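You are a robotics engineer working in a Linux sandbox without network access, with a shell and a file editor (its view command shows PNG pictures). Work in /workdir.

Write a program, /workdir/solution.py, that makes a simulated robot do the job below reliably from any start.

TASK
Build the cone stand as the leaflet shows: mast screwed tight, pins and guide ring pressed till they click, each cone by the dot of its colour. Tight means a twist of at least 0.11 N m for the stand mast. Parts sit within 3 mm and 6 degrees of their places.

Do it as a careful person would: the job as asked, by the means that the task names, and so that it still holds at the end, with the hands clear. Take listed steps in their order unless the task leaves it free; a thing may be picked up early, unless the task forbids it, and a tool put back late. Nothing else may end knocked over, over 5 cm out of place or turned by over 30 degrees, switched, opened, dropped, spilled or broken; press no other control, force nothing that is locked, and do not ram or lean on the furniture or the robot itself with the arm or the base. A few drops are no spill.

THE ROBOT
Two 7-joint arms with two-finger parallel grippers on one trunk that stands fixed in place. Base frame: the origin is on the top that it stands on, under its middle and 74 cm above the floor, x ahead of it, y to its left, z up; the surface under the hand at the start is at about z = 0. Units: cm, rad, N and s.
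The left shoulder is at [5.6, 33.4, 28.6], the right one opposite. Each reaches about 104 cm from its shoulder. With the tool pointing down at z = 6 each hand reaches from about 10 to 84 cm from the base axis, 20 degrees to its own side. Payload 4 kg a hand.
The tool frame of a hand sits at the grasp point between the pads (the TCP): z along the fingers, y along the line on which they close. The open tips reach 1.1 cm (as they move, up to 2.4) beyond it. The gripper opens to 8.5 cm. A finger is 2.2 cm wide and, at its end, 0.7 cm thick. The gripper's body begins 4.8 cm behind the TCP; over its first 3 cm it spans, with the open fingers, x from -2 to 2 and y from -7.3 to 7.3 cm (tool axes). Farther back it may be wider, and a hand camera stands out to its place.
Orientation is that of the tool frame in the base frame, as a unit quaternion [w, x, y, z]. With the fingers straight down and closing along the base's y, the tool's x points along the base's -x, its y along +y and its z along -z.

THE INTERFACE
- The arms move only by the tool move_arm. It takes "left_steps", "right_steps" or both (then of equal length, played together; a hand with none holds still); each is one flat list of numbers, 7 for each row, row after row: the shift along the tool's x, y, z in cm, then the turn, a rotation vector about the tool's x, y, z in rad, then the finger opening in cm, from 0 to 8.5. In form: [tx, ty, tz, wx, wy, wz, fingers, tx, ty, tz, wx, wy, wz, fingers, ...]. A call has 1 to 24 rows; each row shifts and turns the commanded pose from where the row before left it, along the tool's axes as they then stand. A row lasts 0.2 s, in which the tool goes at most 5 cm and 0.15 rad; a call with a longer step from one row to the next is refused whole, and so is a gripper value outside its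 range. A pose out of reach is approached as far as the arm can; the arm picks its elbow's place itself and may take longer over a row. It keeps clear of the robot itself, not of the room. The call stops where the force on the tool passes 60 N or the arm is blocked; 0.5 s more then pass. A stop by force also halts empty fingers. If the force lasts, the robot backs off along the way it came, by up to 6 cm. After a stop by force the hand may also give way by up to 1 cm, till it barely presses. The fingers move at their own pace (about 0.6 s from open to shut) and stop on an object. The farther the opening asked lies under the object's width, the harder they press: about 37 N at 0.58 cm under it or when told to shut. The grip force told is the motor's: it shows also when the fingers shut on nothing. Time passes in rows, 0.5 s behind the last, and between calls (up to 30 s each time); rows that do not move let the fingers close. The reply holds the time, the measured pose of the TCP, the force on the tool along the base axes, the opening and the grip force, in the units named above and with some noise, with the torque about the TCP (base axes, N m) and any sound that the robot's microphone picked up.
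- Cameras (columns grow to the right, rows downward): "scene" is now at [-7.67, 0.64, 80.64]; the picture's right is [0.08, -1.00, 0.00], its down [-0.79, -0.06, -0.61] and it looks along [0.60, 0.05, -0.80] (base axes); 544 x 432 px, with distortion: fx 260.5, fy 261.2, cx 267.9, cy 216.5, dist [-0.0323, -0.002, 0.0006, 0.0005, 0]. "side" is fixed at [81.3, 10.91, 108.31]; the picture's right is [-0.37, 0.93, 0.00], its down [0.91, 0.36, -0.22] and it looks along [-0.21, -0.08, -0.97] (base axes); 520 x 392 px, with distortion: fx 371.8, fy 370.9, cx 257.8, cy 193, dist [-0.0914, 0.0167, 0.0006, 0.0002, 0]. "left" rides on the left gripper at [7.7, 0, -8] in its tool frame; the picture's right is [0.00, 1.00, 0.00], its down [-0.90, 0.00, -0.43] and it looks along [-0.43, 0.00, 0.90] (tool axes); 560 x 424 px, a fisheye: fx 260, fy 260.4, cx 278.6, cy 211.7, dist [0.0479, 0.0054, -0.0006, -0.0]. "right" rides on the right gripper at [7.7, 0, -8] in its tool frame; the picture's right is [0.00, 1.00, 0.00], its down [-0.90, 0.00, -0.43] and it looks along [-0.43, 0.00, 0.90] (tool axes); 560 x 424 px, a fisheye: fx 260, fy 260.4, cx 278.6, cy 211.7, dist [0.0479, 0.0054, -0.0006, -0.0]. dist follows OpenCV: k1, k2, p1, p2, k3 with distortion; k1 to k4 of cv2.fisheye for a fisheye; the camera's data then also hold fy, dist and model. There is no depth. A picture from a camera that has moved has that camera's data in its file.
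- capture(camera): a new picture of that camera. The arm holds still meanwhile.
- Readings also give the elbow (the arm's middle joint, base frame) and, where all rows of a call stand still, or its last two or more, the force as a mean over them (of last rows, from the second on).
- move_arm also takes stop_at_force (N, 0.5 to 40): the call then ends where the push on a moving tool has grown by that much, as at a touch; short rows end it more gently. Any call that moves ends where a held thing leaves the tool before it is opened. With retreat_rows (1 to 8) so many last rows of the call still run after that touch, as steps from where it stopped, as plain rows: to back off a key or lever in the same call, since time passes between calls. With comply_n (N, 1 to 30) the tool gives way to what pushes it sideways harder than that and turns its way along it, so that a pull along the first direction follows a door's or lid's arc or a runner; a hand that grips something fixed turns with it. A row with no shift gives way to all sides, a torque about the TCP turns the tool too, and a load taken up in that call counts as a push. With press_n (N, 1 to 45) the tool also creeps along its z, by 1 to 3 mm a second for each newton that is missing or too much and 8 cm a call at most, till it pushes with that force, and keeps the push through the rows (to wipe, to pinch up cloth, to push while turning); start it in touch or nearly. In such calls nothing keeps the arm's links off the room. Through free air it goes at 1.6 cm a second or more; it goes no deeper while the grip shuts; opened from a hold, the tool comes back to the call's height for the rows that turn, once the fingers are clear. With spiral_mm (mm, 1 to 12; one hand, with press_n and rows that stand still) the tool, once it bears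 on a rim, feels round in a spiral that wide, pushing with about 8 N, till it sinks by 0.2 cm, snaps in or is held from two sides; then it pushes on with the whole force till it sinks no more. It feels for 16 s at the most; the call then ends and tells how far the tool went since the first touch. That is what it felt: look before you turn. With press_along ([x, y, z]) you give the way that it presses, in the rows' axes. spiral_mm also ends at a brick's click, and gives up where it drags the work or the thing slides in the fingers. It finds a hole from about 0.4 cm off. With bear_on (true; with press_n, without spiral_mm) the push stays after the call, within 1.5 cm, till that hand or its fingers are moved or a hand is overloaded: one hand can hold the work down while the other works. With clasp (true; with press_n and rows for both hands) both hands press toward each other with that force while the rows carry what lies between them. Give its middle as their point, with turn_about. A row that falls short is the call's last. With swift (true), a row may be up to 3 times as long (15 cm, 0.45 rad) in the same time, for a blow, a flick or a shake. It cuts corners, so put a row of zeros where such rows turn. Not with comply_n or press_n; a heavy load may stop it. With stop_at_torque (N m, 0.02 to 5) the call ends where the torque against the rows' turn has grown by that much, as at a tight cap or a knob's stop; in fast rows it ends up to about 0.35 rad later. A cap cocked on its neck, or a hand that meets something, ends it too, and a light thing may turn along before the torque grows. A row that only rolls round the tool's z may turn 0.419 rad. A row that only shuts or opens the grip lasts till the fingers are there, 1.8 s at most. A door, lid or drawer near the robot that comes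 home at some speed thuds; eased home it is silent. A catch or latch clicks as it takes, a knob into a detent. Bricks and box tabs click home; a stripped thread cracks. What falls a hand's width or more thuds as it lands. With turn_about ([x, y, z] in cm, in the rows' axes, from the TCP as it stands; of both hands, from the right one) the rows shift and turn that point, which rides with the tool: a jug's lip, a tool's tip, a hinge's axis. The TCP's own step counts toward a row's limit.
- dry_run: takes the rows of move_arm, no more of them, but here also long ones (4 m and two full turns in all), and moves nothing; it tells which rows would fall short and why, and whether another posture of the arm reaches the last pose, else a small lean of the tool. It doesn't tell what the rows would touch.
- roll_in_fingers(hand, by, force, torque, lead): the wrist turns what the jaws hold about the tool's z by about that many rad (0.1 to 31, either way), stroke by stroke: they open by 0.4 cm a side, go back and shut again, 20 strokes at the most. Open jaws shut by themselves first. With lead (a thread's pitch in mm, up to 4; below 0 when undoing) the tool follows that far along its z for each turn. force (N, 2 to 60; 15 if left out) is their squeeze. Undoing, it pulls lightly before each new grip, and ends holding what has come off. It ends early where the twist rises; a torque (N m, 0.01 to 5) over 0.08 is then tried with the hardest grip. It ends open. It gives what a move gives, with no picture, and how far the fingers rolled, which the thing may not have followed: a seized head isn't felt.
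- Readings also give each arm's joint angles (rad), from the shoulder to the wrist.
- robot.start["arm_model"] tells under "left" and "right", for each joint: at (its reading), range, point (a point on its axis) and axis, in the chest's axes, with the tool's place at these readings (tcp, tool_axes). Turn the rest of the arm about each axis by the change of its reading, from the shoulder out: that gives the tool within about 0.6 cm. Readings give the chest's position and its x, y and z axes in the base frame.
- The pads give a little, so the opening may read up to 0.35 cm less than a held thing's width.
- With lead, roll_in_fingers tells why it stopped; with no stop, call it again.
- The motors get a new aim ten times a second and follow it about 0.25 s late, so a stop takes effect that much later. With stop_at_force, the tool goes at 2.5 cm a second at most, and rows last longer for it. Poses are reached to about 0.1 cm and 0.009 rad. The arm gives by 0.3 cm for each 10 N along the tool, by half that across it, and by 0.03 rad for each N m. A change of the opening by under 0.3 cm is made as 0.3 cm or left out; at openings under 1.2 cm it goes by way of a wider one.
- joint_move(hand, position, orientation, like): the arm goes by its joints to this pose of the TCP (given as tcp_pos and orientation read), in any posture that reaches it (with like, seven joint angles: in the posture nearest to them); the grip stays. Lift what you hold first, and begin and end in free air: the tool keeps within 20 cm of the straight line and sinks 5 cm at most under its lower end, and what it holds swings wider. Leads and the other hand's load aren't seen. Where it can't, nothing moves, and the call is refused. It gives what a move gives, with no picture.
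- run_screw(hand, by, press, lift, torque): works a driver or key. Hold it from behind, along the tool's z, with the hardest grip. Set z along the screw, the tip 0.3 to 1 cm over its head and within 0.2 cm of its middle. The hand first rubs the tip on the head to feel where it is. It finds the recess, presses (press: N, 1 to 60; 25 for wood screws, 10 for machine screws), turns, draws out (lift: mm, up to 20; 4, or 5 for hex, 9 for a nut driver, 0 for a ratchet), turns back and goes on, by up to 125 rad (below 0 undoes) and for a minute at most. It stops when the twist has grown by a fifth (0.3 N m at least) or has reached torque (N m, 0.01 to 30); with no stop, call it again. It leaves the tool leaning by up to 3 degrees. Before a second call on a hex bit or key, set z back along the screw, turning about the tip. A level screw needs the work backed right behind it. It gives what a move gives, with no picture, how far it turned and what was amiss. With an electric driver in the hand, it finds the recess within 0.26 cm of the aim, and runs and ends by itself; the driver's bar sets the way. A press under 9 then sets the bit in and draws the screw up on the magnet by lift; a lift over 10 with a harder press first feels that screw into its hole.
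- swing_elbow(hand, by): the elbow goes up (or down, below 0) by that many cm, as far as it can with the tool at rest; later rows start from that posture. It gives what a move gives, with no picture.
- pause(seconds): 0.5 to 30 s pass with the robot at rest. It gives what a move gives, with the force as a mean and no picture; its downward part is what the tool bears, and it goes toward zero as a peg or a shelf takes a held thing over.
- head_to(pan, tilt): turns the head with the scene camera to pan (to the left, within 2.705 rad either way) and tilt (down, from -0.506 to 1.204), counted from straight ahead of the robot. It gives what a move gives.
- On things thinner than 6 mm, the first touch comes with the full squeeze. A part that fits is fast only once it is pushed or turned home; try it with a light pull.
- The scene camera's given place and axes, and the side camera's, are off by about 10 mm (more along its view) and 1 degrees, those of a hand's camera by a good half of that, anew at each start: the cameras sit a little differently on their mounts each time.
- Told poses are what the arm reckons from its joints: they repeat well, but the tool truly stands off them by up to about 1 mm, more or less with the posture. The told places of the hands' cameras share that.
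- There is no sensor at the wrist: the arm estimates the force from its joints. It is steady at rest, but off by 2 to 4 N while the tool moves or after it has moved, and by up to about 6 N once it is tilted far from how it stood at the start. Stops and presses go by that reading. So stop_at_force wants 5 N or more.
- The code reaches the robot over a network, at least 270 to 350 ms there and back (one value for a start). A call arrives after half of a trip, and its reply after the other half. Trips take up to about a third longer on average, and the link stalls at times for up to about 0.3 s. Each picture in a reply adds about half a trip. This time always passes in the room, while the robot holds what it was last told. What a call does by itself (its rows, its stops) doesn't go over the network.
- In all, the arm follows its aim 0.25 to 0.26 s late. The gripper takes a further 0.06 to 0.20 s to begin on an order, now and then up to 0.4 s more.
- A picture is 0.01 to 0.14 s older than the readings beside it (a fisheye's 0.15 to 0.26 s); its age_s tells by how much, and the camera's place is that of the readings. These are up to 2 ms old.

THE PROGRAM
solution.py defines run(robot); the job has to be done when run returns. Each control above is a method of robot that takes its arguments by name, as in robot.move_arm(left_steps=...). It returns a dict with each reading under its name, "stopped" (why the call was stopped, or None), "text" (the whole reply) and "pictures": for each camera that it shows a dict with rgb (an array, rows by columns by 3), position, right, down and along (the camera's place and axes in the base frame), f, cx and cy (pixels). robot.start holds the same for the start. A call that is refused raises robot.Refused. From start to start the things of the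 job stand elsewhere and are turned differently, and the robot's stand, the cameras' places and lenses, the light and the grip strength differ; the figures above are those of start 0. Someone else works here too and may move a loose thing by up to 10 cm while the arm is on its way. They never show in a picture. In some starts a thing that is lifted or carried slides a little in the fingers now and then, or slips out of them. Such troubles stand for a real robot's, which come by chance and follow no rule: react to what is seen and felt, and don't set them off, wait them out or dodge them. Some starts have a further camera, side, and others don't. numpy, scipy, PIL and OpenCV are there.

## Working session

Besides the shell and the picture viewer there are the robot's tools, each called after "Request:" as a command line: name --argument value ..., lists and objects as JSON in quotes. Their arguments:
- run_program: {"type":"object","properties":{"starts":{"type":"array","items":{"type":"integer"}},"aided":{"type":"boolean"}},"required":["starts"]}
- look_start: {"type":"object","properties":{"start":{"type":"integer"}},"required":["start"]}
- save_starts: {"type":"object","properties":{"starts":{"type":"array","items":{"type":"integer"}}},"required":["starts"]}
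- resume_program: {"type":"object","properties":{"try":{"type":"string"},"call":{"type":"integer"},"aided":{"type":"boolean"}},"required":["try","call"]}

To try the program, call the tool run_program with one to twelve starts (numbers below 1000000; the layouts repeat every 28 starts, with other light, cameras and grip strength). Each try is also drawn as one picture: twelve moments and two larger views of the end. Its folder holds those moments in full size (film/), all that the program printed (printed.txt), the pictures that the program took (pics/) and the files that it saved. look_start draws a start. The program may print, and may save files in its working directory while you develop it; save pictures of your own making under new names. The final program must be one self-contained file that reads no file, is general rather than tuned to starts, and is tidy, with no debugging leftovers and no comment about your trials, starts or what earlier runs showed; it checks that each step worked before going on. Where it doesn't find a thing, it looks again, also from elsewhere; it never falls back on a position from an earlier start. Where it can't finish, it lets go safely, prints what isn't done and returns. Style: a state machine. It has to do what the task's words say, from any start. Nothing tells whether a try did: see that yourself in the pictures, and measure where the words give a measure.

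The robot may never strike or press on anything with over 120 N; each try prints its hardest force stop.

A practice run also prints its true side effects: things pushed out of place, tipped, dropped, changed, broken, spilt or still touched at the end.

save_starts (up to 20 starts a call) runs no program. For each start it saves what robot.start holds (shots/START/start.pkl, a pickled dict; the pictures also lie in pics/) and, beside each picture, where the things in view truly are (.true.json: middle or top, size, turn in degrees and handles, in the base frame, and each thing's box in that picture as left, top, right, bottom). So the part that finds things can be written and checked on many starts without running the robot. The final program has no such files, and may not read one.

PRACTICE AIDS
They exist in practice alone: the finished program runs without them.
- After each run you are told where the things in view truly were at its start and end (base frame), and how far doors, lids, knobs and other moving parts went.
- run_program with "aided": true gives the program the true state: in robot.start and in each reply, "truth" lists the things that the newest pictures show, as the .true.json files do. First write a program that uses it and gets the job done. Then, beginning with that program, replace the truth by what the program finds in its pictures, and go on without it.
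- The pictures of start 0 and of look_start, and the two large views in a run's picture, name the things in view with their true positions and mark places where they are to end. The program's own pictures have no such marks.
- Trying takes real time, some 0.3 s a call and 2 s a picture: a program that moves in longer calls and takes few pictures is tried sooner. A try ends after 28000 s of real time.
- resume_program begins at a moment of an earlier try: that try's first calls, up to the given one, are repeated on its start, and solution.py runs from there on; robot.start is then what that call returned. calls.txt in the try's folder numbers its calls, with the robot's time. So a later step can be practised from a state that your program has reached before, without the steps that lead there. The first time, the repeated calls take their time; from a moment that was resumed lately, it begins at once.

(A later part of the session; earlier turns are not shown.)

```bash
cd /workdir; cat src/g_job.py
```

```text
# ---------------------------------------------------------------------------- the job

MAST_TORQUE = 0.22
THREAD_PITCH_MM = 1.25
SETBACKS_PER_PART = 8
MISSES_PER_GRASP = 3
CALIBRATION_VIEWS = ((0, 30, 0), (-1.9, 27, 12), (-0.9, 23, -8), (0, 29, 14), (0.9, 23, 8), (1.9, 27, -12))
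BASE_VIEWS = ((0, 0), (-1.5, 12), (1.5, -12), (-0.7, -16), (0.7, 16))


class Job:
    """The state machine. Each state does one step, checks it and returns the next state."""

    def __init__(self, robot):
        self.link = Link(robot)
        self.hands = [Hand(self.link, name) for name in ("left", "right")]
        self.bench = Bench(self.hands)
        self.slots = self.slot = self.plan = self.hand = None
        self.focus = None                   # where a part went missing
        self.base_lost = self.base_sought = False
        self.views = []
        self.setbacks = collections.Counter()
        self.misses = 0                     # failed attempts with the part in its present grasp

    def run(self):
        state = self.overlook
        while state:
            try:
                state = state()
            except Setback as setback:
                print(f"{state.__name__}: {setback}")
                self.setbacks[self.slot] += 1
                self.base_lost |= isinstance(setback, BaseLost)
                state = self.recover if self.setbacks[self.slot] <= SETBACKS_PER_PART else self.give_up

    def open_slots(self):
        filled = [part.slot for part in self.bench.parts]
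        return [slot for slot in self.slots if slot not in filled]

    # ---- finding things

    def overlook(self):
        """Moves the arms out of the head camera's way and finds the base and the leaflet."""
        for hand in self.hands:
            hand.shift(max(32 - hand.pose.p[2], 0) * Z)
        for hand in self.hands:
            self.bench.park(hand)
        for pan, tilt in ((0, 1.05), (0.45, 0.9), (-0.45, 0.9)):
            self.link.call("head_to", pan=pan, tilt=tilt)
            view = View(self.link.picture("scene"))
            base, score = find_base(view, 50 * X, 45)
            leaflet, match = find_leaflet(view, base)
            if score > 0.4 and match > 0.4:
                self.bench.overview, self.bench.base, self.bench.leaflet = view, base, leaflet
                self.bench.unseen = 10.5
                return self.calibrate
        raise Setback("the base and the leaflet are not to be seen")

    def calibrate(self):
        """Finds each hand camera's place on its tool, and the base's pose, from views of the base."""
        bench, self.views = self.bench, []
        rough = bench.base
        for hand in self.hands:
            views, sightings = [], []
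            for twist, distance, aside in CALIBRATION_VIEWS:
                view = bench.look_at(bench.base.p, distance, hand, twist, aside * hand.side)
                found = view and sight_base(view, refind_base(view, bench.base))
                if found:
                    bench.base = found[0]
                    views.append(view)
                    sightings.append(found[1])
            if len(views) < 4:
                raise Setback(f"the {hand.name} camera does not make out the base")
            mount, base, errors = fit_mount(views, sightings, bench.base)
            if max(errors) > 1.2:
                raise Setback("the views of the base do not agree")
            hand.mount, bench.base = mount, base
            for view in views:
                view.remount(mount)
            self.views += views
        eye = bench.overview.camera.p
        bench.overview.camera = bench.overview.camera.turned(swing(rough.p - eye, bench.base.p - eye), eye)
        bench.leaflet = find_leaflet(bench.overview, bench.base)[0]
        bench.colours = dot_colours(self.views, bench.base)
        self.slots = leaflet_slots(bench.colours)
        return self.survey

    def survey(self):
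        """Looks at the focus, then over the whole table and again from elsewhere, until no part is missing."""
        bench, rounds = self.bench, []
        if self.focus is not None:
            rounds.append([(self.focus + 7 * heading(2.5 * twist), twist) for twist in (-1.6, -0.5, 0.5, 1.6)])
        for xs, ys in (((24, 48, 72), (-46, -23, 0, 23, 46)), ((16, 38, 60, 78), (-35, -12, 12, 35))):
            aims = filter(bench.beside_leaflet, (vec(x, y, 0) for x in xs for y in ys))
            rounds.append([(aim, None) for aim in sorted(aims, key=bearing)])
        views, self.views, self.focus = self.views, [], None
        for aims in rounds:
            views += filter(None, [bench.look_at(aim, 34, twist=twist) for aim, twist in aims])
            if self.slot:
                bench.search_slot(views, self.slot)
            bench.update(views)
            if bench.complete():
                break
        bench.unseen = -9.0
        return self.choose

    def relocate(self):
        """Finds the base again, from above everything that stands on it."""
        bench = self.bench
        bench.unseen = max([BASE_TOP, *(part.top for part in bench.parts if bench.over_base(part.centre))])
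        for hand in self.hands:
            hand.shift(max(bench.unseen + 4 - hand.body()[:, 2].min(), 0) * Z)
        views = [hand.look() for hand in self.hands if hand.load]
        free = [hand for hand in self.hands if not hand.load]
        for (twist, aside), hand in itertools.product(BASE_VIEWS, free):
            view = bench.look_at(bench.base.p, 42, hand, twist, aside * hand.side)
            views += [view] * bool(view)
            if view and len(views) > 1 and bench.spot_base(views):
                self.base_lost, self.base_sought, bench.unseen = False, True, -9.0
                return self.onward() if bench.loads() else self.survey
        raise Setback("the base is not to be seen")

    # ---- fetching a part

    def choose(self):
        """Picks the next slot in the leaflet's order, and a part and a grasp for it."""
        bench, slots = self.bench, self.open_slots()
        if not slots:
            return self.inspect
        slots = [slot for slot in slots if slot.step == slots[0].step]
        slots.sort(key=lambda slot: -norm(slot.pose(bench.base).p))
        for slot, plan in ways_on(bench, slots):
            if plan and not (plan.setting and self.setbacks[slot] >= SETBACKS_PER_PART):
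                self.link.clicked &= slot is self.slot and slot.holds(plan.part, bench.base)
                self.slot, self.plan, self.hand = slot, plan, plan.hand
                self.misses, self.base_sought = 0, False
                return self.approach
        bench.blocked.clear()
        raise Setback(f"no {slots[0].kind.name} is found within reach")

    def approach(self):
        """Goes above the part and makes sure that it and its neighbours are where they were seen."""
        bench, hand, plan = self.bench, self.hand, self.plan
        bench.park(bench.other(hand))
        if hand.wound_up:
            bench.park(hand)
        hand.asked = plan.part.kind.opening
        bench.travel(hand, plan.pick.shifted(plan.rise))
        view, others = hand.look(), bench.others(plan.part)
        self.focus = plan.part.centre * [1, 1, 0]
        part, share = fit_resting([view], plan.part, others, 0.3)
        if share < (0.4 if self.setbacks[self.slot] else 0.55) or presence([view], part, others)[1] < 0.45:
            bench.parts = others
            raise Setback(f"the {part.kind.name} is not where it was")
        for other in bench.loose():
            seen, fill = presence([view], other, bench.others(other))
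            if norm(other.centre - part.centre) < 18 and seen > 0.9 and fill < 0.25:
                bench.parts.remove(other)
                raise Setback(f"a {other.kind.name} nearby is not where it was")
        plan.pick = part.pose @ plan.part.pose.inverse() @ plan.pick
        plan.part.pose = part.pose
        return self.grasp

    def grasp(self):
        bench, hand, plan = self.bench, self.hand, self.plan
        kind = plan.part.kind
        bench.blocked.append(plan.pick)
        hand.glide(plan.pick.shifted(plan.rise))
        if hand.shift(plan.pick.p + 0.15 * Z - hand.pose.p, 0.5, stop_at_force=9):
            raise Setback(f"the fingers met something on their way to the {kind.name}")
        hand.centre(0 * Z, plan.pick.p)
        if not hand.closes_on(kind.width(plan.height)):
            raise Setback(f"the fingers closed to {hand.opening} cm, not on the {kind.name}")
        bench.parts.remove(plan.part)
        held = hand.pose.inverse() @ plan.part.pose
        hand.load = Part(kind, held.shifted(-held.at(plan.height)[1] * Y))
        half_in = self.slot.holds(plan.part, bench.base)
        if not half_in:
            hand.shift(min(plan.rise[2], 5) * Z, 1.2)
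        bench.blocked.pop()
        if half_in:
            return self.steady if kind is MAST else self.align
        return self.onward()

    def onward(self):
        """The state that takes the part in hand further."""
        return self.hand_over if self.plan.passing else self.set_aside if self.plan.setting else self.carry

    def set_aside(self):
        """Sets a part down on the bare table, so that it or its neighbour is easier to take."""
        hand = self.hand
        self.setbacks[self.slot] += 1
        self.bench.travel(hand, self.plan.setting.shifted(5 * Z))
        hand.glide(self.plan.setting)
        hand.shift(-(SETTING_GAP + 0.5) * Z, 0.15, stop_at_force=6)
        self.focus = hand.carried.centre * [1, 1, 0]
        self.let_go(hand.carried)
        return self.survey

    def fit_load(self, hand, views):
        """Refits the part in a hand. Gives it, the share of matching outline and whether it has slid."""
        tool = next(view.tool for view in views if view.hand is hand)
        part, share, slid = fit_held(views, Part(hand.load.kind, tool @ hand.load.pose), tool, self.bench.parts)
        return Part(part.kind, tool.inverse() @ part.pose), share, slid

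    def hand_over(self):
        """Passes the mast from the hand that has it by its middle to the one that will screw it in."""
        bench, giver, taker = self.bench, self.hand, self.bench.other(self.hand)
        give, take = self.plan.passing
        bench.travel(giver, give)
        taker.asked = MAST.opening
        bench.travel(taker, take.shifted(-5.5 * take.axis))
        views = [giver.look(), taker.look()]
        giver.load, share, _ = self.fit_load(giver, views)
        if share < 0.3:
            raise Setback("the mast is not in the fingers as it was taken")
        mast = giver.carried.pose
        take = take.turned(swing(-take.axis, mast.axis), take.p)
        take = Pose(mast.at(grasp_pose(MAST, MAST.grip_height, 0.0).p[2]), take.R)
        taker.glide(take.shifted(-5.5 * take.axis))
        if taker.shift(take.p - taker.pose.p, 0.5, stop_at_force=9):
            raise Setback("the fingers met the mast's head")
        taker.centre(0 * Z, take.p)
        if not taker.closes_on(MAST.grip_width):
            raise Setback("the second hand missed the mast")
        taker.load, giver.load = Part(MAST, taker.pose.inverse() @ giver.carried.pose), None
        self.hand, self.plan.passing = taker, None
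        giver.grip(MAST.opening)
        giver.shift(-6 * giver.pose.axis)
        taker.load = self.fit_load(taker, [giver.look(), taker.look()])[0]
        return self.carry

    # ---- building it in

    def hover(self, slots):
        """Brings the part over the first of these slots that its grasp allows; returns whether there is one."""
        bench, hand = self.bench, self.hand
        bench.park(bench.other(hand))
        for slot in slots:
            cost, pose = placing(bench, hand, slot, hand.load.pose.inverse())
            if np.isfinite(cost):
                bench.travel(hand, pose.shifted(slot.travel()))
                return True
        return False

    def carry(self):
        if not self.hover([self.slot]):
            self.misses = MISSES_PER_GRASP
            raise Setback(f"the {self.slot.kind.name} can't be brought to its place in this grasp")
        return self.examine

    def side_view(self, first, aim):
        """The other hand's view of a point near the base, placed so that both views agree on the base."""
        bench = self.bench
        view = bench.look_across(aim, first)
        base = view and bench.base_in(view, self.slot.kind is RING)
        if base:
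            view.camera = bench.base @ base.inverse() @ view.camera
        return view

    def examine(self):
        """Measures the base and the part in one picture, and in case of doubt also from the side."""
        bench, hand, kind = self.bench, self.hand, self.slot.kind
        view = hand.look()
        if not bench.track_base(view, kind is RING) and not self.base_sought:
            raise BaseLost("the base is not where it was")
        load, share, doubt = (hand.load, 1, True) if kind in (MAST, PIN) else self.fit_load(hand, [view])
        side = (doubt or self.misses or share < 0.5) and self.side_view(view, hand.carried.pose.at(0.5))
        if side:
            load, share, _ = self.fit_load(hand, [view, side])
        if share < 0.3:
            self.misses += 1
            raise Setback(f"the {kind.name} is not in the fingers as it was taken")
        hand.load = load
        if side and self.misses and kind is HOLDER:
            self.slot.lean = bench.pin_lean([view, side], self.slot)
        return self.steady if kind is MAST else self.align

    def steady(self):
        """The free hand pins the base down with its fingertips, so that it doesn't turn with the mast."""
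        bench, helper = self.bench, self.bench.other(self.hand)
        pose = steadying_pose(bench, helper)
        if pose is None:
            raise Setback("the free hand can't reach the base")
        helper.asked = 0
        bench.travel(helper, pose.shifted(3.5 * Z))
        if not bench.track_base(self.hand.look()) or not helper.shift(-4.5 * Z, 0.3, stop_at_force=6):
            raise BaseLost("the base is not under the free hand")
        helper.press(14, 8, bear_on=True)
        if not bench.track_base(self.hand.look()):
            raise BaseLost("the base is not where it was")
        return self.align

    def engaged(self):
        """Whether the part in hand has entered its slot."""
        return self.link.clicked or self.slot.holds(self.hand.carried, self.bench.base)

    def align(self):
        """Brings the part upright and in line with its slot, just over it unless it is in already."""
        hand, slot, base = self.hand, self.slot, self.bench.base
        part, place = hand.carried.pose, slot.pose(base, slot.entry + 0.7).p + slot.lean
        if self.engaged():
            place = slot.pose(base, self.height()).p
        if place[2] > part.p[2]:
            hand.shift((place[2] - part.p[2]) * Z, 0.5)
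        part = Pose(place, turn(swing(part.axis, Z)) @ part.R)
        if slot.kind is RING:
            part = part.turned(wrap(base.yaw - part.yaw, np.pi / 2) * Z, part.p)
        hand.glide(part @ hand.load.pose.inverse(), 1.0)
        hand.centre(hand.load.pose.p, part.p)
        return self.insert if self.engaged() else self.enter

    def height(self):
        return self.hand.carried.pose.p[2]

    def lower(self, floor):
        """Lowers the part until it bears on something, or down to this height."""
        for force in (6, 8, 10):
            before = self.height()
            self.hand.shift(min(floor - before, -0.1) * Z, 0.33, stop_at_force=force)
            if self.height() < floor + 1.3 or self.height() > before - 0.7:
                break

    def enter(self):
        """Lowers the part slowly into the mouth of its slot, with a push only if it is held firmly."""
        def depth():
            return np.inf if self.link.clicked else slot.entry - self.height()

        hand, slot, firm = self.hand, self.slot, self.slot.kind not in TAPERED
        hand.shift((slot.entry - 0.8 - self.height()) * Z, 0.12, stop_at_force=6)
        if firm and depth() < 0.45:
            hand.press(12)
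        if firm and 0.15 < depth() < 0.45:
            hand.press(20)
        if self.misses > 1 and depth() < 0.35:
            hand.press(9, spiral_mm=3)
        if depth() < 0.35:
            hand.ease()
        if depth() < 0.35:
            raise Setback(f"the {slot.kind.name} does not go in")
        if slot.lean.any() and self.height() > slot.seat + 3:
            hand.shift(-slot.lean - 1.5 * Z, 0.12, stop_at_force=8)
        return self.insert

    def insert(self):
        slot = self.slot
        self.lower(slot.seat - 0.3)
        if self.height() > slot.seat + 1.0 and not self.link.clicked:
            raise Setback(f"the {slot.kind.name} does not go down to its seat")
        if self.height() < slot.seat - 0.2 and not self.link.clicked and slot.kind not in TAPERED:
            self.hand.shift(slot.travel(), 0.5)
            raise BaseLost(f"the {slot.kind.name} does not meet its seat")
        return {MAST: self.start_thread, PIN: self.click, RING: self.click}.get(slot.kind, self.settle)

    def settle(self):
        """Centres a part that has play on its seat."""
        bench, hand, kind = self.bench, self.hand, self.slot.kind
        view, held = hand.look(), hand.carried.pose
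        bench.track_base(view)
        held = held.shifted((self.slot.seat - held.p[2]) * Z)
        part, share = fit_part([view], kind, held, bench.parts, [0.15, 0.15, 0.02, 0.005, 0.005, 1e-3])
        if share > 0.55:
            hand.load.pose = view.tool.inverse() @ part.pose
        middle = hand.load.centre
        hand.centre(middle, vec(*self.slot.pose(bench.base).p[:2], hand.pose.apply(middle)[2]))
        return self.release

    def click(self):
        """Presses ever harder until the part clicks, and then right home."""
        hand = self.hand
        for force in (16, 24, 31, 38, 45):
            if not self.link.clicked:
                hand.press(force)
        if not self.link.clicked:
            hand.shift(0.6 * hand.pressing_way, 0.2, stop_at_force=10)
        hand.press(16)
        return self.release

    def start_thread(self):
        """Gives the mast its first half turn without letting go of it."""
        bench, hand = self.bench, self.hand
        tool, mast = hand.pose, hand.carried.pose
        turns = np.arange(0.14, min(hand.twist(hand.here[None])[0] + 1.9, 3.4), 0.14)
        hand.follow([tool.turned(-angle * mast.axis, mast.p) for angle in turns],
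                    press_n=8, stop_at_torque=MAST_TORQUE)
        bench.parts.append(Part(MAST, self.slot.pose(bench.base, self.slot.seat + 0.4)))
        hand.load, self.focus = None, bench.base.p
        hand.grip(3.2)
        return self.tighten

    def tighten(self):
        """Rolls the mast down, with the hand centred on it anew for each turn, until it is tight twice."""
        bench, hand = self.bench, self.hand
        mast, tight = bench.parts[-1], 0
        for _ in range(12):
            view = hand.look()
            if not bench.track_base(view):
                raise BaseLost("the base is not where it was")
            if presence([view], mast, bench.others(mast))[1] < 0.5:
                raise Setback("the mast does not stand on its stud")
            grasp = mast.pose.at(grasp_pose(MAST, MAST.grip_height, 0.0).p[2])
            hand.glide(Pose(grasp, turn(swing(hand.pose.axis, -Z)) @ hand.pose.R))
            hand.centre(0 * Z, grasp)
            reply = self.link.call("roll_in_fingers", hand=hand.name, by=6.5, lead=THREAD_PITCH_MM,
                                   torque=MAST_TORQUE)
            hand.asked, rolled = hand.opening, reply["fingers rolled"]
            mast.pose.p[2] = max(mast.pose.p[2] - rolled * THREAD_PITCH_MM / (20 * np.pi), self.slot.seat)
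            tight = tight + 1 if "torque" in str(reply["stopped"]) else 0
            if tight > 1 and rolled < 1.5:
                bench.parts.remove(mast)
                return self.release
        raise Setback("the mast does not get tight")

    def let_go(self, part):
        """Opens the fingers and lifts them clear of the part."""
        hand = self.hand
        hand.ease()
        hand.load = None
        self.bench.parts.append(part)
        hand.grip(part.kind.opening)
        hand.shift((part.top + HEADROOM - hand.pose.p[2]) * Z, 1.5)

    def release(self):
        part = Part(self.slot.kind, self.slot.pose(self.bench.base))
        part.slot = self.slot
        self.let_go(part)
        if part.kind is MAST:
            self.bench.other(self.hand).shift(4 * Z)
        return self.verify

    def seated(self, part, views, aside, height=0.45):
        """Whether the views show a built-in part in its place, and the part as they show it, if at all."""
        others = self.bench.others(part)
        rise, lean = (0.25, 0.03) if len(views) > 1 else (0.02, 0.006)
        spread = [0.15, 0.15, rise, lean, lean, 0.05 if part.kind is RING else 1e-3]
        fitted, share = fit_part(views, part.kind, part.pose, others, spread)
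        seen, fill = presence(views, fitted, others)
        if seen < 0.5:
            return True, part
        if share < 0.3 or fill < 0.4:
            return False, None
        miss = fitted.centre - part.centre
        return norm(miss[:2]) < aside and miss[2] < height and fitted.pose.tilt < 0.08, fitted

    def check_seat(self, part, views, aside, height=0.45):
        """Takes a built-in part for a loose or a missing one unless the views show it in its place."""
        home, fitted = self.seated(part, views, aside, height)
        if not home:
            self.bench.parts = self.bench.others(part) + [fitted] * bool(fitted)
            self.slot, self.focus = part.slot, None if fitted else part.centre * [1, 1, 0]
            raise Setback(f"the {part.kind.name} is not home")

    def verify(self):
        """Looks at the part just set down; in case of doubt, or if it did not click, also from the side."""
        bench, part, view = self.bench, self.bench.parts[-1], self.hand.look()
        tracked = bench.track_base(view, part.kind is RING)
        aside = 0.35 if part.kind in (MAST, RING) else 0.2 + 0.04 * self.setbacks[self.slot]
        silent = part.kind in (PIN, RING) and not self.link.clicked
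        if silent or not self.seated(part, [view], aside)[0]:
            if not tracked and not self.base_sought:
                fast = self.link.clicked or part.kind is MAST
                part.slot, self.focus = part.slot if fast else None, part.centre * [1, 1, 0]
                raise BaseLost("the base is not where it was")
            views = [view, *filter(None, [self.side_view(view, part.centre)])]
            self.check_seat(part, views, aside, 0.2 if silent else 0.45)
        self.focus = None
        return self.choose

    def inspect(self):
        """Checks the finished stand from several sides."""
        bench = self.bench
        sights = [bench.look_at(bench.base.at(8) + 3 * hand.side * Y, 36, hand, twist, aside)
                  for hand in self.hands for twist, aside in ((-1.2, 14), (1.2, -14))]
        views = list(filter(None, sights))
        for part in bench.built():
            if part.kind not in (PIN, HOLDER):
                self.check_seat(part, views, 0.45)
        return self.finish

    # ---- ending, and what follows a setback

    def recover(self):
        """Gets the hands free, then goes on from what they hold. A part that is in its slot stays there."""
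        if self.slots is None:
            return self.overlook
        self.misses += 1
        for hand in self.hands:
            if hand.load and not hand.holding:
                hand.load, self.focus = None, hand.pose.p * [1, 1, 0]
            stays = hand.load and self.engaged() and self.height() < self.slot.seat + 4
            if stays and (self.misses >= MISSES_PER_GRASP or self.base_lost):
                self.focus = hand.carried.centre * [1, 1, 0]
                self.let_go(hand.carried)
            elif not hand.load and self.bench.close_by(hand):
                if hand.holding:
                    hand.grip(min(hand.opening + 1.5, 8.5))
                hand.shift(-5 * hand.pose.axis, 0.5, stop_at_force=12)
        if not any(hand.load for hand in self.hands):
            for hand in self.hands:
                hand.asked = 8.5
            begun = self.slot and any(self.slot.holds(part, self.bench.base) for part in self.bench.loose())
            return self.relocate if self.base_lost else self.choose if begun and self.focus is None else self.survey
        over_slot = norm((self.hand.carried.pose.p - self.slot.pose(self.bench.base).p)[:2]) < 1.5
        if over_slot and self.misses <= MISSES_PER_GRASP and not self.base_lost:
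            return self.examine
        self.hand.shift(2.5 * Z, 0.5, stop_at_force=12)
        if self.base_lost:
            return self.relocate
        return self.put_down if self.misses > MISSES_PER_GRASP else self.onward()

    def put_down(self):
        """Stands the part on the bare table, to take it anew."""
        bench, kind = self.bench, self.hand.load.kind
        if not self.hover(Slot(None, kind, bench.base.local(place), 3.0, 1.0) for place in bench.bare_places()):
            raise Setback(f"the {kind.name} can't be put down in this grasp")
        self.lower(-0.3)
        self.focus = self.hand.carried.centre * [1, 1, 0]
        self.let_go(self.hand.carried)
        return self.survey

    def give_up(self):
        """Puts down what is held, takes the hands away and tells what is left to do."""
        steps = [self.put_down] if self.hand and self.hand.load and not self.plan.passing else []
        for step in steps + [self.withdraw]:
            try:
                step()
            except Setback as setback:
                print(f"give_up: {setback}")
        left = [slot.kind.name for slot in self.open_slots()] if self.slots else ["everything"]
        print("Not done:", ", ".join(left) or "the last check of the stand")
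        return None

    def withdraw(self):
        for hand in self.hands:
            if hand.load:
                hand.shift(-hand.carried.bottom * Z, 0.5, stop_at_force=8)
                hand.load = None
            if hand.holding:
                hand.grip(min(hand.opening + 2, 8.5))
                hand.shift(8 * Z)
        for hand in self.hands:
            self.bench.park(hand)

    def finish(self):
        self.withdraw()
        print("The cone stand is built.")
        return None


def run(robot):
    Job(robot).run()
```

```bash
cd /workdir; cat src/f_bench.py
```

```text
# ---------------------------------------------------------------------------- the bench

class Slot:
    """Where a part belongs on the base: the heights of its lower end as it enters and once it is home."""

    def __init__(self, step, kind, place, entry, seat):
        self.step, self.kind, self.place, self.entry, self.seat = step, kind, place * [1, 1, 0], entry, seat
        self.lean = 0 * Z                   # how far its mouth stands aside, as on a pin that leans

    def pose(self, base, height=None):
        return base @ Pose(self.place + (self.seat if height is None else height) * Z)

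    def travel(self):
        """From the seat up to where the part hovers before it goes in."""
        return (self.entry + 2.2 - self.seat) * Z

    def holds(self, part, base):
        """Whether a part is in this slot, or has entered it."""
        place = self.pose(base).local(part.pose.p)
        return (part.kind is self.kind and part.pose.tilt < 0.2 and norm(place[:2]) < 0.6
                and -1.5 < place[2] < self.entry - self.seat - 0.2)


def leaflet_slots(colours):
    return ([Slot(0, MAST, 0 * Z, 3.4, 2.3)]
            + [Slot(1, PIN, hole, BASE_TOP, 0.6) for hole in HOLES]
            + [Slot(2, HOLDER, hole, 9.4, 2.1) for hole in HOLES]
            + [Slot(3, CONES[colour], hole, 9.4, 2.4) for hole, colour in zip(HOLES, colours)]
            + [Slot(4, RING, 0 * Z, 23.5, 22.2)])


class Bench:
    """What is known of the things on the table, and the hands' ways between them."""

    def __init__(self, hands):
        self.hands = hands
        self.base = self.colours = self.leaflet = self.overview = None
        self.parts = []
        self.blocked = []                   # grasps that have failed
        self.unseen = 27.0                  # height of the tallest thing whose place isn't known
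        self.random = np.random.default_rng(0)

    def other(self, hand):
        return self.hands[self.hands[0] is hand]

    def loose(self):
        return [part for part in self.parts if part.slot is None]

    def built(self):
        return [part for part in self.parts if part.slot]

    def others(self, part):
        return [other for other in self.parts if other is not part]

    def loads(self):
        return [hand.carried for hand in self.hands if hand.load]

    def complete(self):
        return len(self.parts + self.loads()) >= sum(KIT.values())

    def over_base(self, point):
        return abs(self.base.local(point)[:2]).max() < BASE_HALF + 1

    def beside_leaflet(self, point):
        return np.any(abs(self.leaflet.local(point)[:2]) > [21, 9.65])

    def bare_places(self):
        """Places on the table with nothing around them, the most central first."""
        places = vec(*itertools.product(range(28, 64, 5), range(-50, 51, 5), [0]))
        around = places[:, None] + np.vstack([radius * heading(angles(12)) for radius in (2, 4, 6)])
        bare = self.overview.like("table", self.overview.project(around)).mean(1) > 0.93
        bare &= self.obstacles(self.hands[0], other_parked=True).gaps(np.c_[places, 0 * bare + 3][:, None]) > 4
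        return sorted(places[bare], key=lambda place: norm(place - 45 * X))[:24]

    def fingertip_floor(self, part, height):
        """How low the fingertips may go beside a lying part, at this height on its axis."""
        point, (level, rise) = part.pose.at(height), part.kind.lying
        if self.over_base(point) and point[2] > BASE_TOP + 0.3:
            return BASE_TOP + 0.28
        return np.clip(point[2] - level - height * np.sin(rise), 0, TRAY_FLOOR) + 0.18

    def obstacles(self, hand, without=(), floor=-9.0, other_parked=False, base=True):
        other = self.other(hand)
        body = (other.balls(other.coordinates([other.parking]), gripper_balls(8.5))[0]
                if other_parked and not other.load else other.body())
        balls = [ROBOT_BALLS, body] + [part.balls for part in self.parts if part not in without]
        blocks = [below(max(floor, self.unseen))]
        if self.leaflet:
            blocks.append(block(self.leaflet.apply(LEAFLET), 1.5))
        if self.base and base:
            plate = np.vstack([BASE_HALF * CORNERS + z * Z for z in (0, BASE_TOP)])
            blocks.append(block(self.base.apply(plate)))
        return Obstacles(balls, blocks)

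    def close_by(self, hand):
        """Whether a hand is down among the things, or next to one."""
        return hand.pose.p[2] < 12 or self.obstacles(hand).gaps(hand.body()) < 1.5

    def travel(self, hand, goal):
        hand.travel(goal, self.obstacles(hand, floor=2.0))

    def park(self, hand):
        """Takes a hand out of the way, unless it holds a part: that one stays over the table."""
        if norm(hand.pose.p - hand.parking.p) > 2 and not hand.load:
            self.travel(hand, hand.parking)
        if hand.wound_up and not hand.load:
            hand.unwind()

    def view_from(self, hand, poses, costs):
        """The hand's view from the cheapest of these poses that it can get to, or None."""
        for i in np.argsort(costs)[:min(2, np.isfinite(costs).sum())]:
            try:
                self.travel(hand, poses[i])
                return hand.look()
            except NoWay:
                continue
        return None

    def look_at(self, aim, distance, hand=None, twist=None, aside=0.0):
        """A hand camera's view of a point from above, or None if no hand can get there."""
        for hand in [hand] if hand else sorted(self.hands, key=lambda hand: norm(hand.shoulder - aim)):
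            across = unit(np.cross(aim - hand.shoulder, Z))
            poses = hand.viewpoints(aim, distance, np.outer([0, 0.3, 0.6, -0.3, -0.6], across), aside)
            q = hand.coordinates(poses)
            obstacles = self.obstacles(hand, floor=5.0, other_parked=True)
            costs = hand.stance(poses, 0 * Z, hand.tool_balls(), obstacles) + 2 * norm(q[:, 3:5])
            costs += 0.3 * abs(q[:, 5] - hand.here[5]) if twist is None else 3 * abs(hand.twist(q) - twist)
            if np.isfinite(costs.min()):
                if norm((self.other(hand).pose.p - aim)[:2]) < 42:
                    self.park(self.other(hand))
                return self.view_from(hand, poses, costs)
        return None

    def look_across(self, aim, first):
        """The other hand's slanting view of a point, as nearly across the first view as can be, or None."""
        hand = self.other(first.hand)
        across = heading(bearing(aim - hand.shoulder) - np.pi / 2 + vec(0, -0.6, 0.6, -1.2, 1.2))
        poses = hand.viewpoints(aim, 27, np.vstack([lean * across for lean in (0.6, 0.85, 1.05)]))
        obstacles = self.obstacles(hand, floor=2.0)
        sights = unit(np.array([pose.apply(CAMERA_MOUNT.p) for pose in poses]) - aim)
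        lines = aim + sights[:, None] * np.arange(4.5, 24, 1.5)[:, None]
        gaps = obstacles.gaps(np.concatenate([lines, 0 * lines[..., :1]], -1))
        costs = hand.stance(poses, 0 * Z, hand.tool_balls(), obstacles) + 8 * ramp(gaps, 1.2, 0)
        costs += 6 * np.maximum(sights @ unit(first.camera.p - aim), 0.3) ** 2
        costs += 4 * ramp(abs(sights[:, 2] - 0.42), 0.08, 0.3) + 0.5 * self.random.random(len(costs))
        view = self.view_from(hand, poses, costs)
        if view:
            view.mask_gripper(first.tool, first.opening)
            hand.go_back()
        return view

    def move_base(self, base):
        for part in self.parts:
            if self.over_base(part.centre):
                part.pose = base @ self.base.inverse() @ part.pose
        self.base = base

    def base_in(self, view, by_mast=False):
        """The base's pose as a view shows it, or None. The mast stands in for marks that are hidden."""
        parts = self.parts + self.loads()
        base, agree = fit_base(view, self.base, parts)
        mast = next((part for part in self.built() if part.kind is MAST), None)
        if mast and (by_mast or agree < 2):
            others = [part for part in parts if part is not mast]
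            start = base @ self.base.inverse() @ mast.pose
            fitted, share = fit_part([view], MAST, start, others, [0.2, 0.2, 0.01, 1e-3, 1e-3, 1e-3])
            seen, fill = presence([view], fitted, others)
            if share > 0.5 and seen > 0.2 and fill > 0.5:
                shift = (fitted.pose.p - start.p) * [1, 1, 0]
                return base.shifted(shift) if by_mast or norm(shift) > 0.25 else base
        return base if agree >= 2 else None

    def track_base(self, view, by_mast=False):
        """Refits the base in a view; returns whether it was seen there."""
        base = self.base_in(view, by_mast)
        if base:
            self.move_base(base)
        return bool(base)

    def spot_base(self, views):
        """Searches the views for the base; returns whether two of them show it."""
        before = self.base
        self.move_base(find_stand(views, self.base, self.colours, self.built()))
        found = sum(map(self.track_base, views)) > 1
        if not found:
            self.move_base(before)
        return found

    def pin_lean(self, views, slot):
        """How far the top of the pin under a slot stands aside, as far as the views show it."""
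        pin = next(part for part in in_line(self, slot.pose(self.base)) if part.kind is PIN)
        spread = [0.2, 0.2, 0.05, 0.05, 0.05, 1e-3]
        fitted, share = fit_part(views, PIN, pin.pose, self.others(pin) + self.loads(), spread)
        return (fitted.pose.at(PIN.length) - pin.pose.at(PIN.length)) * [1, 1, 0] * (share > 0.5)

    def search_slot(self, views, slot):
        """Finds a missing part that has fallen into its slot. A cone or holder may be home that way."""
        if missing(slot.kind, self.parts) and not any(slot.holds(part, self.base) for part in self.parts):
            seat = slot.pose(self.base)
            quality, part = confirmed(views, Part(slot.kind, seat), self.parts)
            if quality and slot.holds(part, self.base):
                self.parts.append(part)
                if slot.kind in TAPERED and norm(part.pose.p - seat.p) < 0.2:
                    part.pose, part.slot = seat, slot

    def update(self, views):
        """Drops the loose parts that are no longer in their places, and searches for what is missing."""
        for part in self.loose():
            others = self.others(part)
            seen, fill = presence(views, part, others)
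            quality, again = confirmed(views, part, others) if seen > 1.5 else (0, part)
            if quality:
                part.pose = again.pose
            elif seen > 1.5 and fill < 0.6:
                self.parts = others
        self.parts = find_parts(views, self.parts, self.beside_leaflet)


# ---------------------------------------------------------------------------- plans

MAST_MIDDLES = (10.2, 7.6, 12.6)            # where the lying mast may be taken
AWKWARD = 12                                # the cost of a plan that leaves little room
SETTING_GAP = 1.5
HEADROOM = 3.65                             # of the TCP over a part, for the fingertips to be clear of it


class Plan:
    """How a part is taken, and what is done with it if it can't go straight to its slot."""

    def __init__(self, cost, part, hand, height, grasp, pick):
        self.cost, self.part, self.hand = cost, part, hand
        self.height, self.grasp, self.pick = height, grasp, pick
        self.passing = None                 # to pass it on: the tool poses of the giver and of the taker
        self.setting = None                 # to set it down elsewhere: the tool's pose just above there

    @property
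    def rise(self):
        return approach_rise(self.part, self.grasp)


def cheapest(costs, options):
    return (costs.min(), options[costs.argmin()]) if len(options) else (np.inf, None)


def approach_rise(part, grasp):
    """From the grasp up to where the fingertips are above the part."""
    return max(part.top + HEADROOM - (part.pose @ grasp).p[2], 3.5) * Z if part.upright else 6.0 * Z


def finger_sweep(kind):
    return np.vstack([gripper_balls(kind.grip_width), gripper_balls(kind.opening)])


def in_line(bench, pose):
    """The parts that share a pose's upright axis: those that a part is set onto, or the part itself."""
    return [part for part in bench.parts if part.upright and norm((part.pose.p - pose.p)[:2]) < 0.7]


def placing(bench, hand, slot, grasp):
    """The cost and tool pose of seating a part that is held like this, with the best turn about its axis."""
    kind, seat = slot.kind, slot.pose(bench.base)
    poses = [pose @ grasp for pose in spun(seat, seat_spins(kind))]
    obstacles = bench.obstacles(hand, in_line(bench, seat), other_parked=True)
    costs = hand.stance(poses, slot.travel(), finger_sweep(kind), obstacles)
    if kind is MAST:
        costs += abs(hand.twist(hand.coordinates(poses)) - 1.8)
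    return cheapest(costs, poses)


def pickings(bench, hand, part, height, lean, penalty):
    """A plan for each way in which a hand can take a part at this height and lean."""
    obstacles = bench.obstacles(hand, [part] + in_line(bench, part.pose), other_parked=True)
    floor = 0.0 if part.upright else bench.fingertip_floor(part, height)
    for grasp, poses, risk in grasps(part, height, lean, floor):
        costs = hand.stance(poses, approach_rise(part, grasp), finger_sweep(part.kind), obstacles)
        for tried in bench.blocked:
            costs[[norm(pose.p - tried.p) < 2 and abs(pose.R[:, 1] @ tried.R[:, 1]) > 0.9 for pose in poses]] = np.inf
        if np.isfinite(costs.min()):
            yield Plan(costs.min() + penalty + risk, part, hand, height, grasp, poses[costs.argmin()])


def pickings_from_above(bench, hands, part, heights):
    """Plans for taking a part with the fingers about plumb, the easiest first."""
    plumb = 0.0 if part.upright else np.pi / 2
    plans = [plan for hand, height, slant in itertools.product(hands, heights, np.linspace(-0.8, 0.8, 9))
             for plan in pickings(bench, hand, part, height, plumb + slant, 3 * abs(slant) + (height != heights[0]))]
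    return sorted(plans, key=lambda plan: plan.cost)


def direct_plan(bench, slot, parts):
    """The easiest way to bring one of these parts to the slot in a single grasp."""
    best = None
    for lean in [0.0] if slot.kind is MAST else sorted(np.arange(-1.25, 1.3, 0.125), key=abs):
        if best and best.cost < 4 * abs(lean):
            break
        for hand, part in itertools.product(bench.hands, parts):
            for plan in pickings(bench, hand, part, part.kind.grip_height, lean, 4 * abs(lean)):
                if not best or plan.cost < best.cost:
                    plan.cost += placing(bench, hand, slot, plan.grasp)[0]
                if plan.cost < (best.cost if best else np.inf):
                    best = plan
    return best


def setting_plan(bench, part, tilt, suits):
    """Moves a part to a place on the bare table that suits, and lets go of it there at this tilt."""
    kind = part.kind
    heights = [kind.grip_height] + [share * kind.length for share in (0.6, 0.8) if not part.upright]
    plans = pickings_from_above(bench, bench.hands, part, heights)[:12]
    before = slanting(part.pose.p, bearing(part.pose.axis), part.pose.tilt)
    obstacles = {hand: bench.obstacles(hand, other_parked=True) for hand in bench.hands}
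    for place, direction in itertools.product(bench.bare_places(), angles(6)):
        after = Part(kind, slanting(0 * Z, direction, tilt))
        after.pose.p = place - vec(*after.centre[:2], after.bottom)
        for plan in plans:
            plan.setting = (after.pose @ before.inverse() @ plan.pick).shifted(SETTING_GAP * Z)
            if plan.hand.stance([plan.setting], 5 * Z, finger_sweep(kind), obstacles[plan.hand])[0] < 4:
                if suits(after):
                    return plan
                break
    return None


def laying_plan(bench, slot, part):
    """Lays a fallen part down more handily. A holder is let fall upright, or else just taken into the open."""
    def handy(moved):
        onward = direct_plan(bench, slot, [moved])
        return onward and onward.cost < AWKWARD

    if part.upright or part.kind in (MAST, RING):
        return None
    lying = np.pi / 2 - part.kind.lying[1]
    if part.kind is HOLDER:
        return setting_plan(bench, part, 0.45, handy) or setting_plan(bench, part, lying, bool)
    return setting_plan(bench, part, lying, handy)


def clearing_plan(bench, part):
    """Takes a neighbour of a part away."""
    def distance(other):
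        return norm((other.centre - part.centre)[:2])

    plans = (setting_plan(bench, other, 0.0, lambda moved: distance(moved) > 20)
             for other in sorted(bench.loose(), key=distance)
             if other.kind in TAPERED and other.upright and 0 < distance(other) < 14)
    return next(filter(None, plans), None)


def passing_poses(bench, giver, grasp):
    """Both tools' poses for passing the mast on, its head leaning toward the taker, or None."""
    taker, best = bench.other(giver), (np.inf, None)
    second, fingers = grasp_pose(MAST, MAST.grip_height, 0.0), gripper_balls(MAST.opening)
    for x, y, z, veer in itertools.product((52, 44, 58), (6, -4, 14), (19, 25), (0, -0.5, 0.5)):
        frame = slanting(vec(x, y * giver.side, z), veer + taker.side * np.pi / 2, np.pi / 4)
        frame = frame.shifted(-grasp.p[2] * frame.axis)
        gives = [pose @ grasp for pose in spun(frame, [0, np.pi])]
        give = min(gives, key=lambda pose: pose.axis[2])
        obstacles = bench.obstacles(giver, floor=6.0, other_parked=True)
        cost = giver.stance([give], -7 * give.axis, fingers, obstacles)[0]
        if cost < best[0]:
            obstacles = bench.obstacles(taker, floor=6.0, other_parked=True)
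            obstacles.groups.append(giver.balls(giver.coordinates([give]), fingers)[0])
            takes = [pose @ second for pose in spun(frame, angles(12))]
            costs = taker.stance(takes, 5 * frame.axis, fingers, obstacles)
            extra, take = cheapest(costs + 0.3 * abs(taker.twist(taker.coordinates(takes)) - 1), takes)
            if cost + extra < best[0]:
                best = (cost + extra, (give, take))
        if best[0] < 1.2:
            break
    return best[1]


def passing_plan(bench, slot, part):
    """One hand takes the lying mast by its middle, the other takes it over by its head."""
    second = grasp_pose(MAST, MAST.grip_height, 0.0)
    givers = [hand for hand in bench.hands if np.isfinite(placing(bench, bench.other(hand), slot, second)[0])]
    for height in MAST_MIDDLES:
        for plan in pickings_from_above(bench, givers, part, [height]):
            plan.passing = passing_poses(bench, plan.hand, plan.grasp)
            if plan.passing:
                return plan
    return None


def fetching_plan(bench, slot, parts):
    if slot.kind is MAST and parts and not parts[0].upright:
        return passing_plan(bench, slot, parts[0])
    plan = direct_plan(bench, slot, parts)
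    return plan and plan.cost > AWKWARD and laying_plan(bench, slot, plan.part) or plan


def ways_on(bench, slots):
    """Slots with a plan for each, or None. First come parts that are half in or lie in the way of the work."""
    pairs = [(slot, part) for slot in slots for part in bench.loose() if part.kind is slot.kind]
    easiest = {part: slot for slot, part in pairs}
    fallen = [part for part in easiest if not part.upright and norm((part.centre - bench.base.p)[:2]) < 16]
    for slot, part in pairs:
        if slot.holds(part, bench.base) or part in fallen:
            yield slot, fetching_plan(bench, slot, [part])
    for part in fallen:
        yield easiest[part], laying_plan(bench, easiest[part], part)
    for slot in slots:
        yield slot, fetching_plan(bench, slot, [part for part in easiest if part.kind is slot.kind])
    for part, slot in easiest.items():
        yield slot, part not in fallen and laying_plan(bench, slot, part) or clearing_plan(bench, part)


def steadying_pose(bench, hand):
    """A pose with the shut fingertips just over the base near an edge, clear of the screwing hand."""
    poses = []
    for angle, veer, roll in itertools.product(angles(4), (0, -0.6, 0.6), (-np.pi / 2, np.pi / 2, 0)):
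        R = bench.base.R @ turn((angle + veer) * Z) @ turn(0.55 * Y) @ turn(roll * Z) @ DOWN
        tip = bench.base.apply(7.3 * heading(angle) + BASE_TOP * Z)
        poses.append(Pose(tip + 0.6 * Z - tip_reach(0) * R[:, 2], R))
    obstacles = bench.obstacles(hand, base=False)
    obstacles.groups.append(vec(*[(*(bench.base.p + z * Z), 10.0) for z in (27, 32, 37)]))
    cost, pose = cheapest(hand.stance(poses, 4 * Z, gripper_balls(0), obstacles), poses)
    return pose if np.isfinite(cost) else None
```

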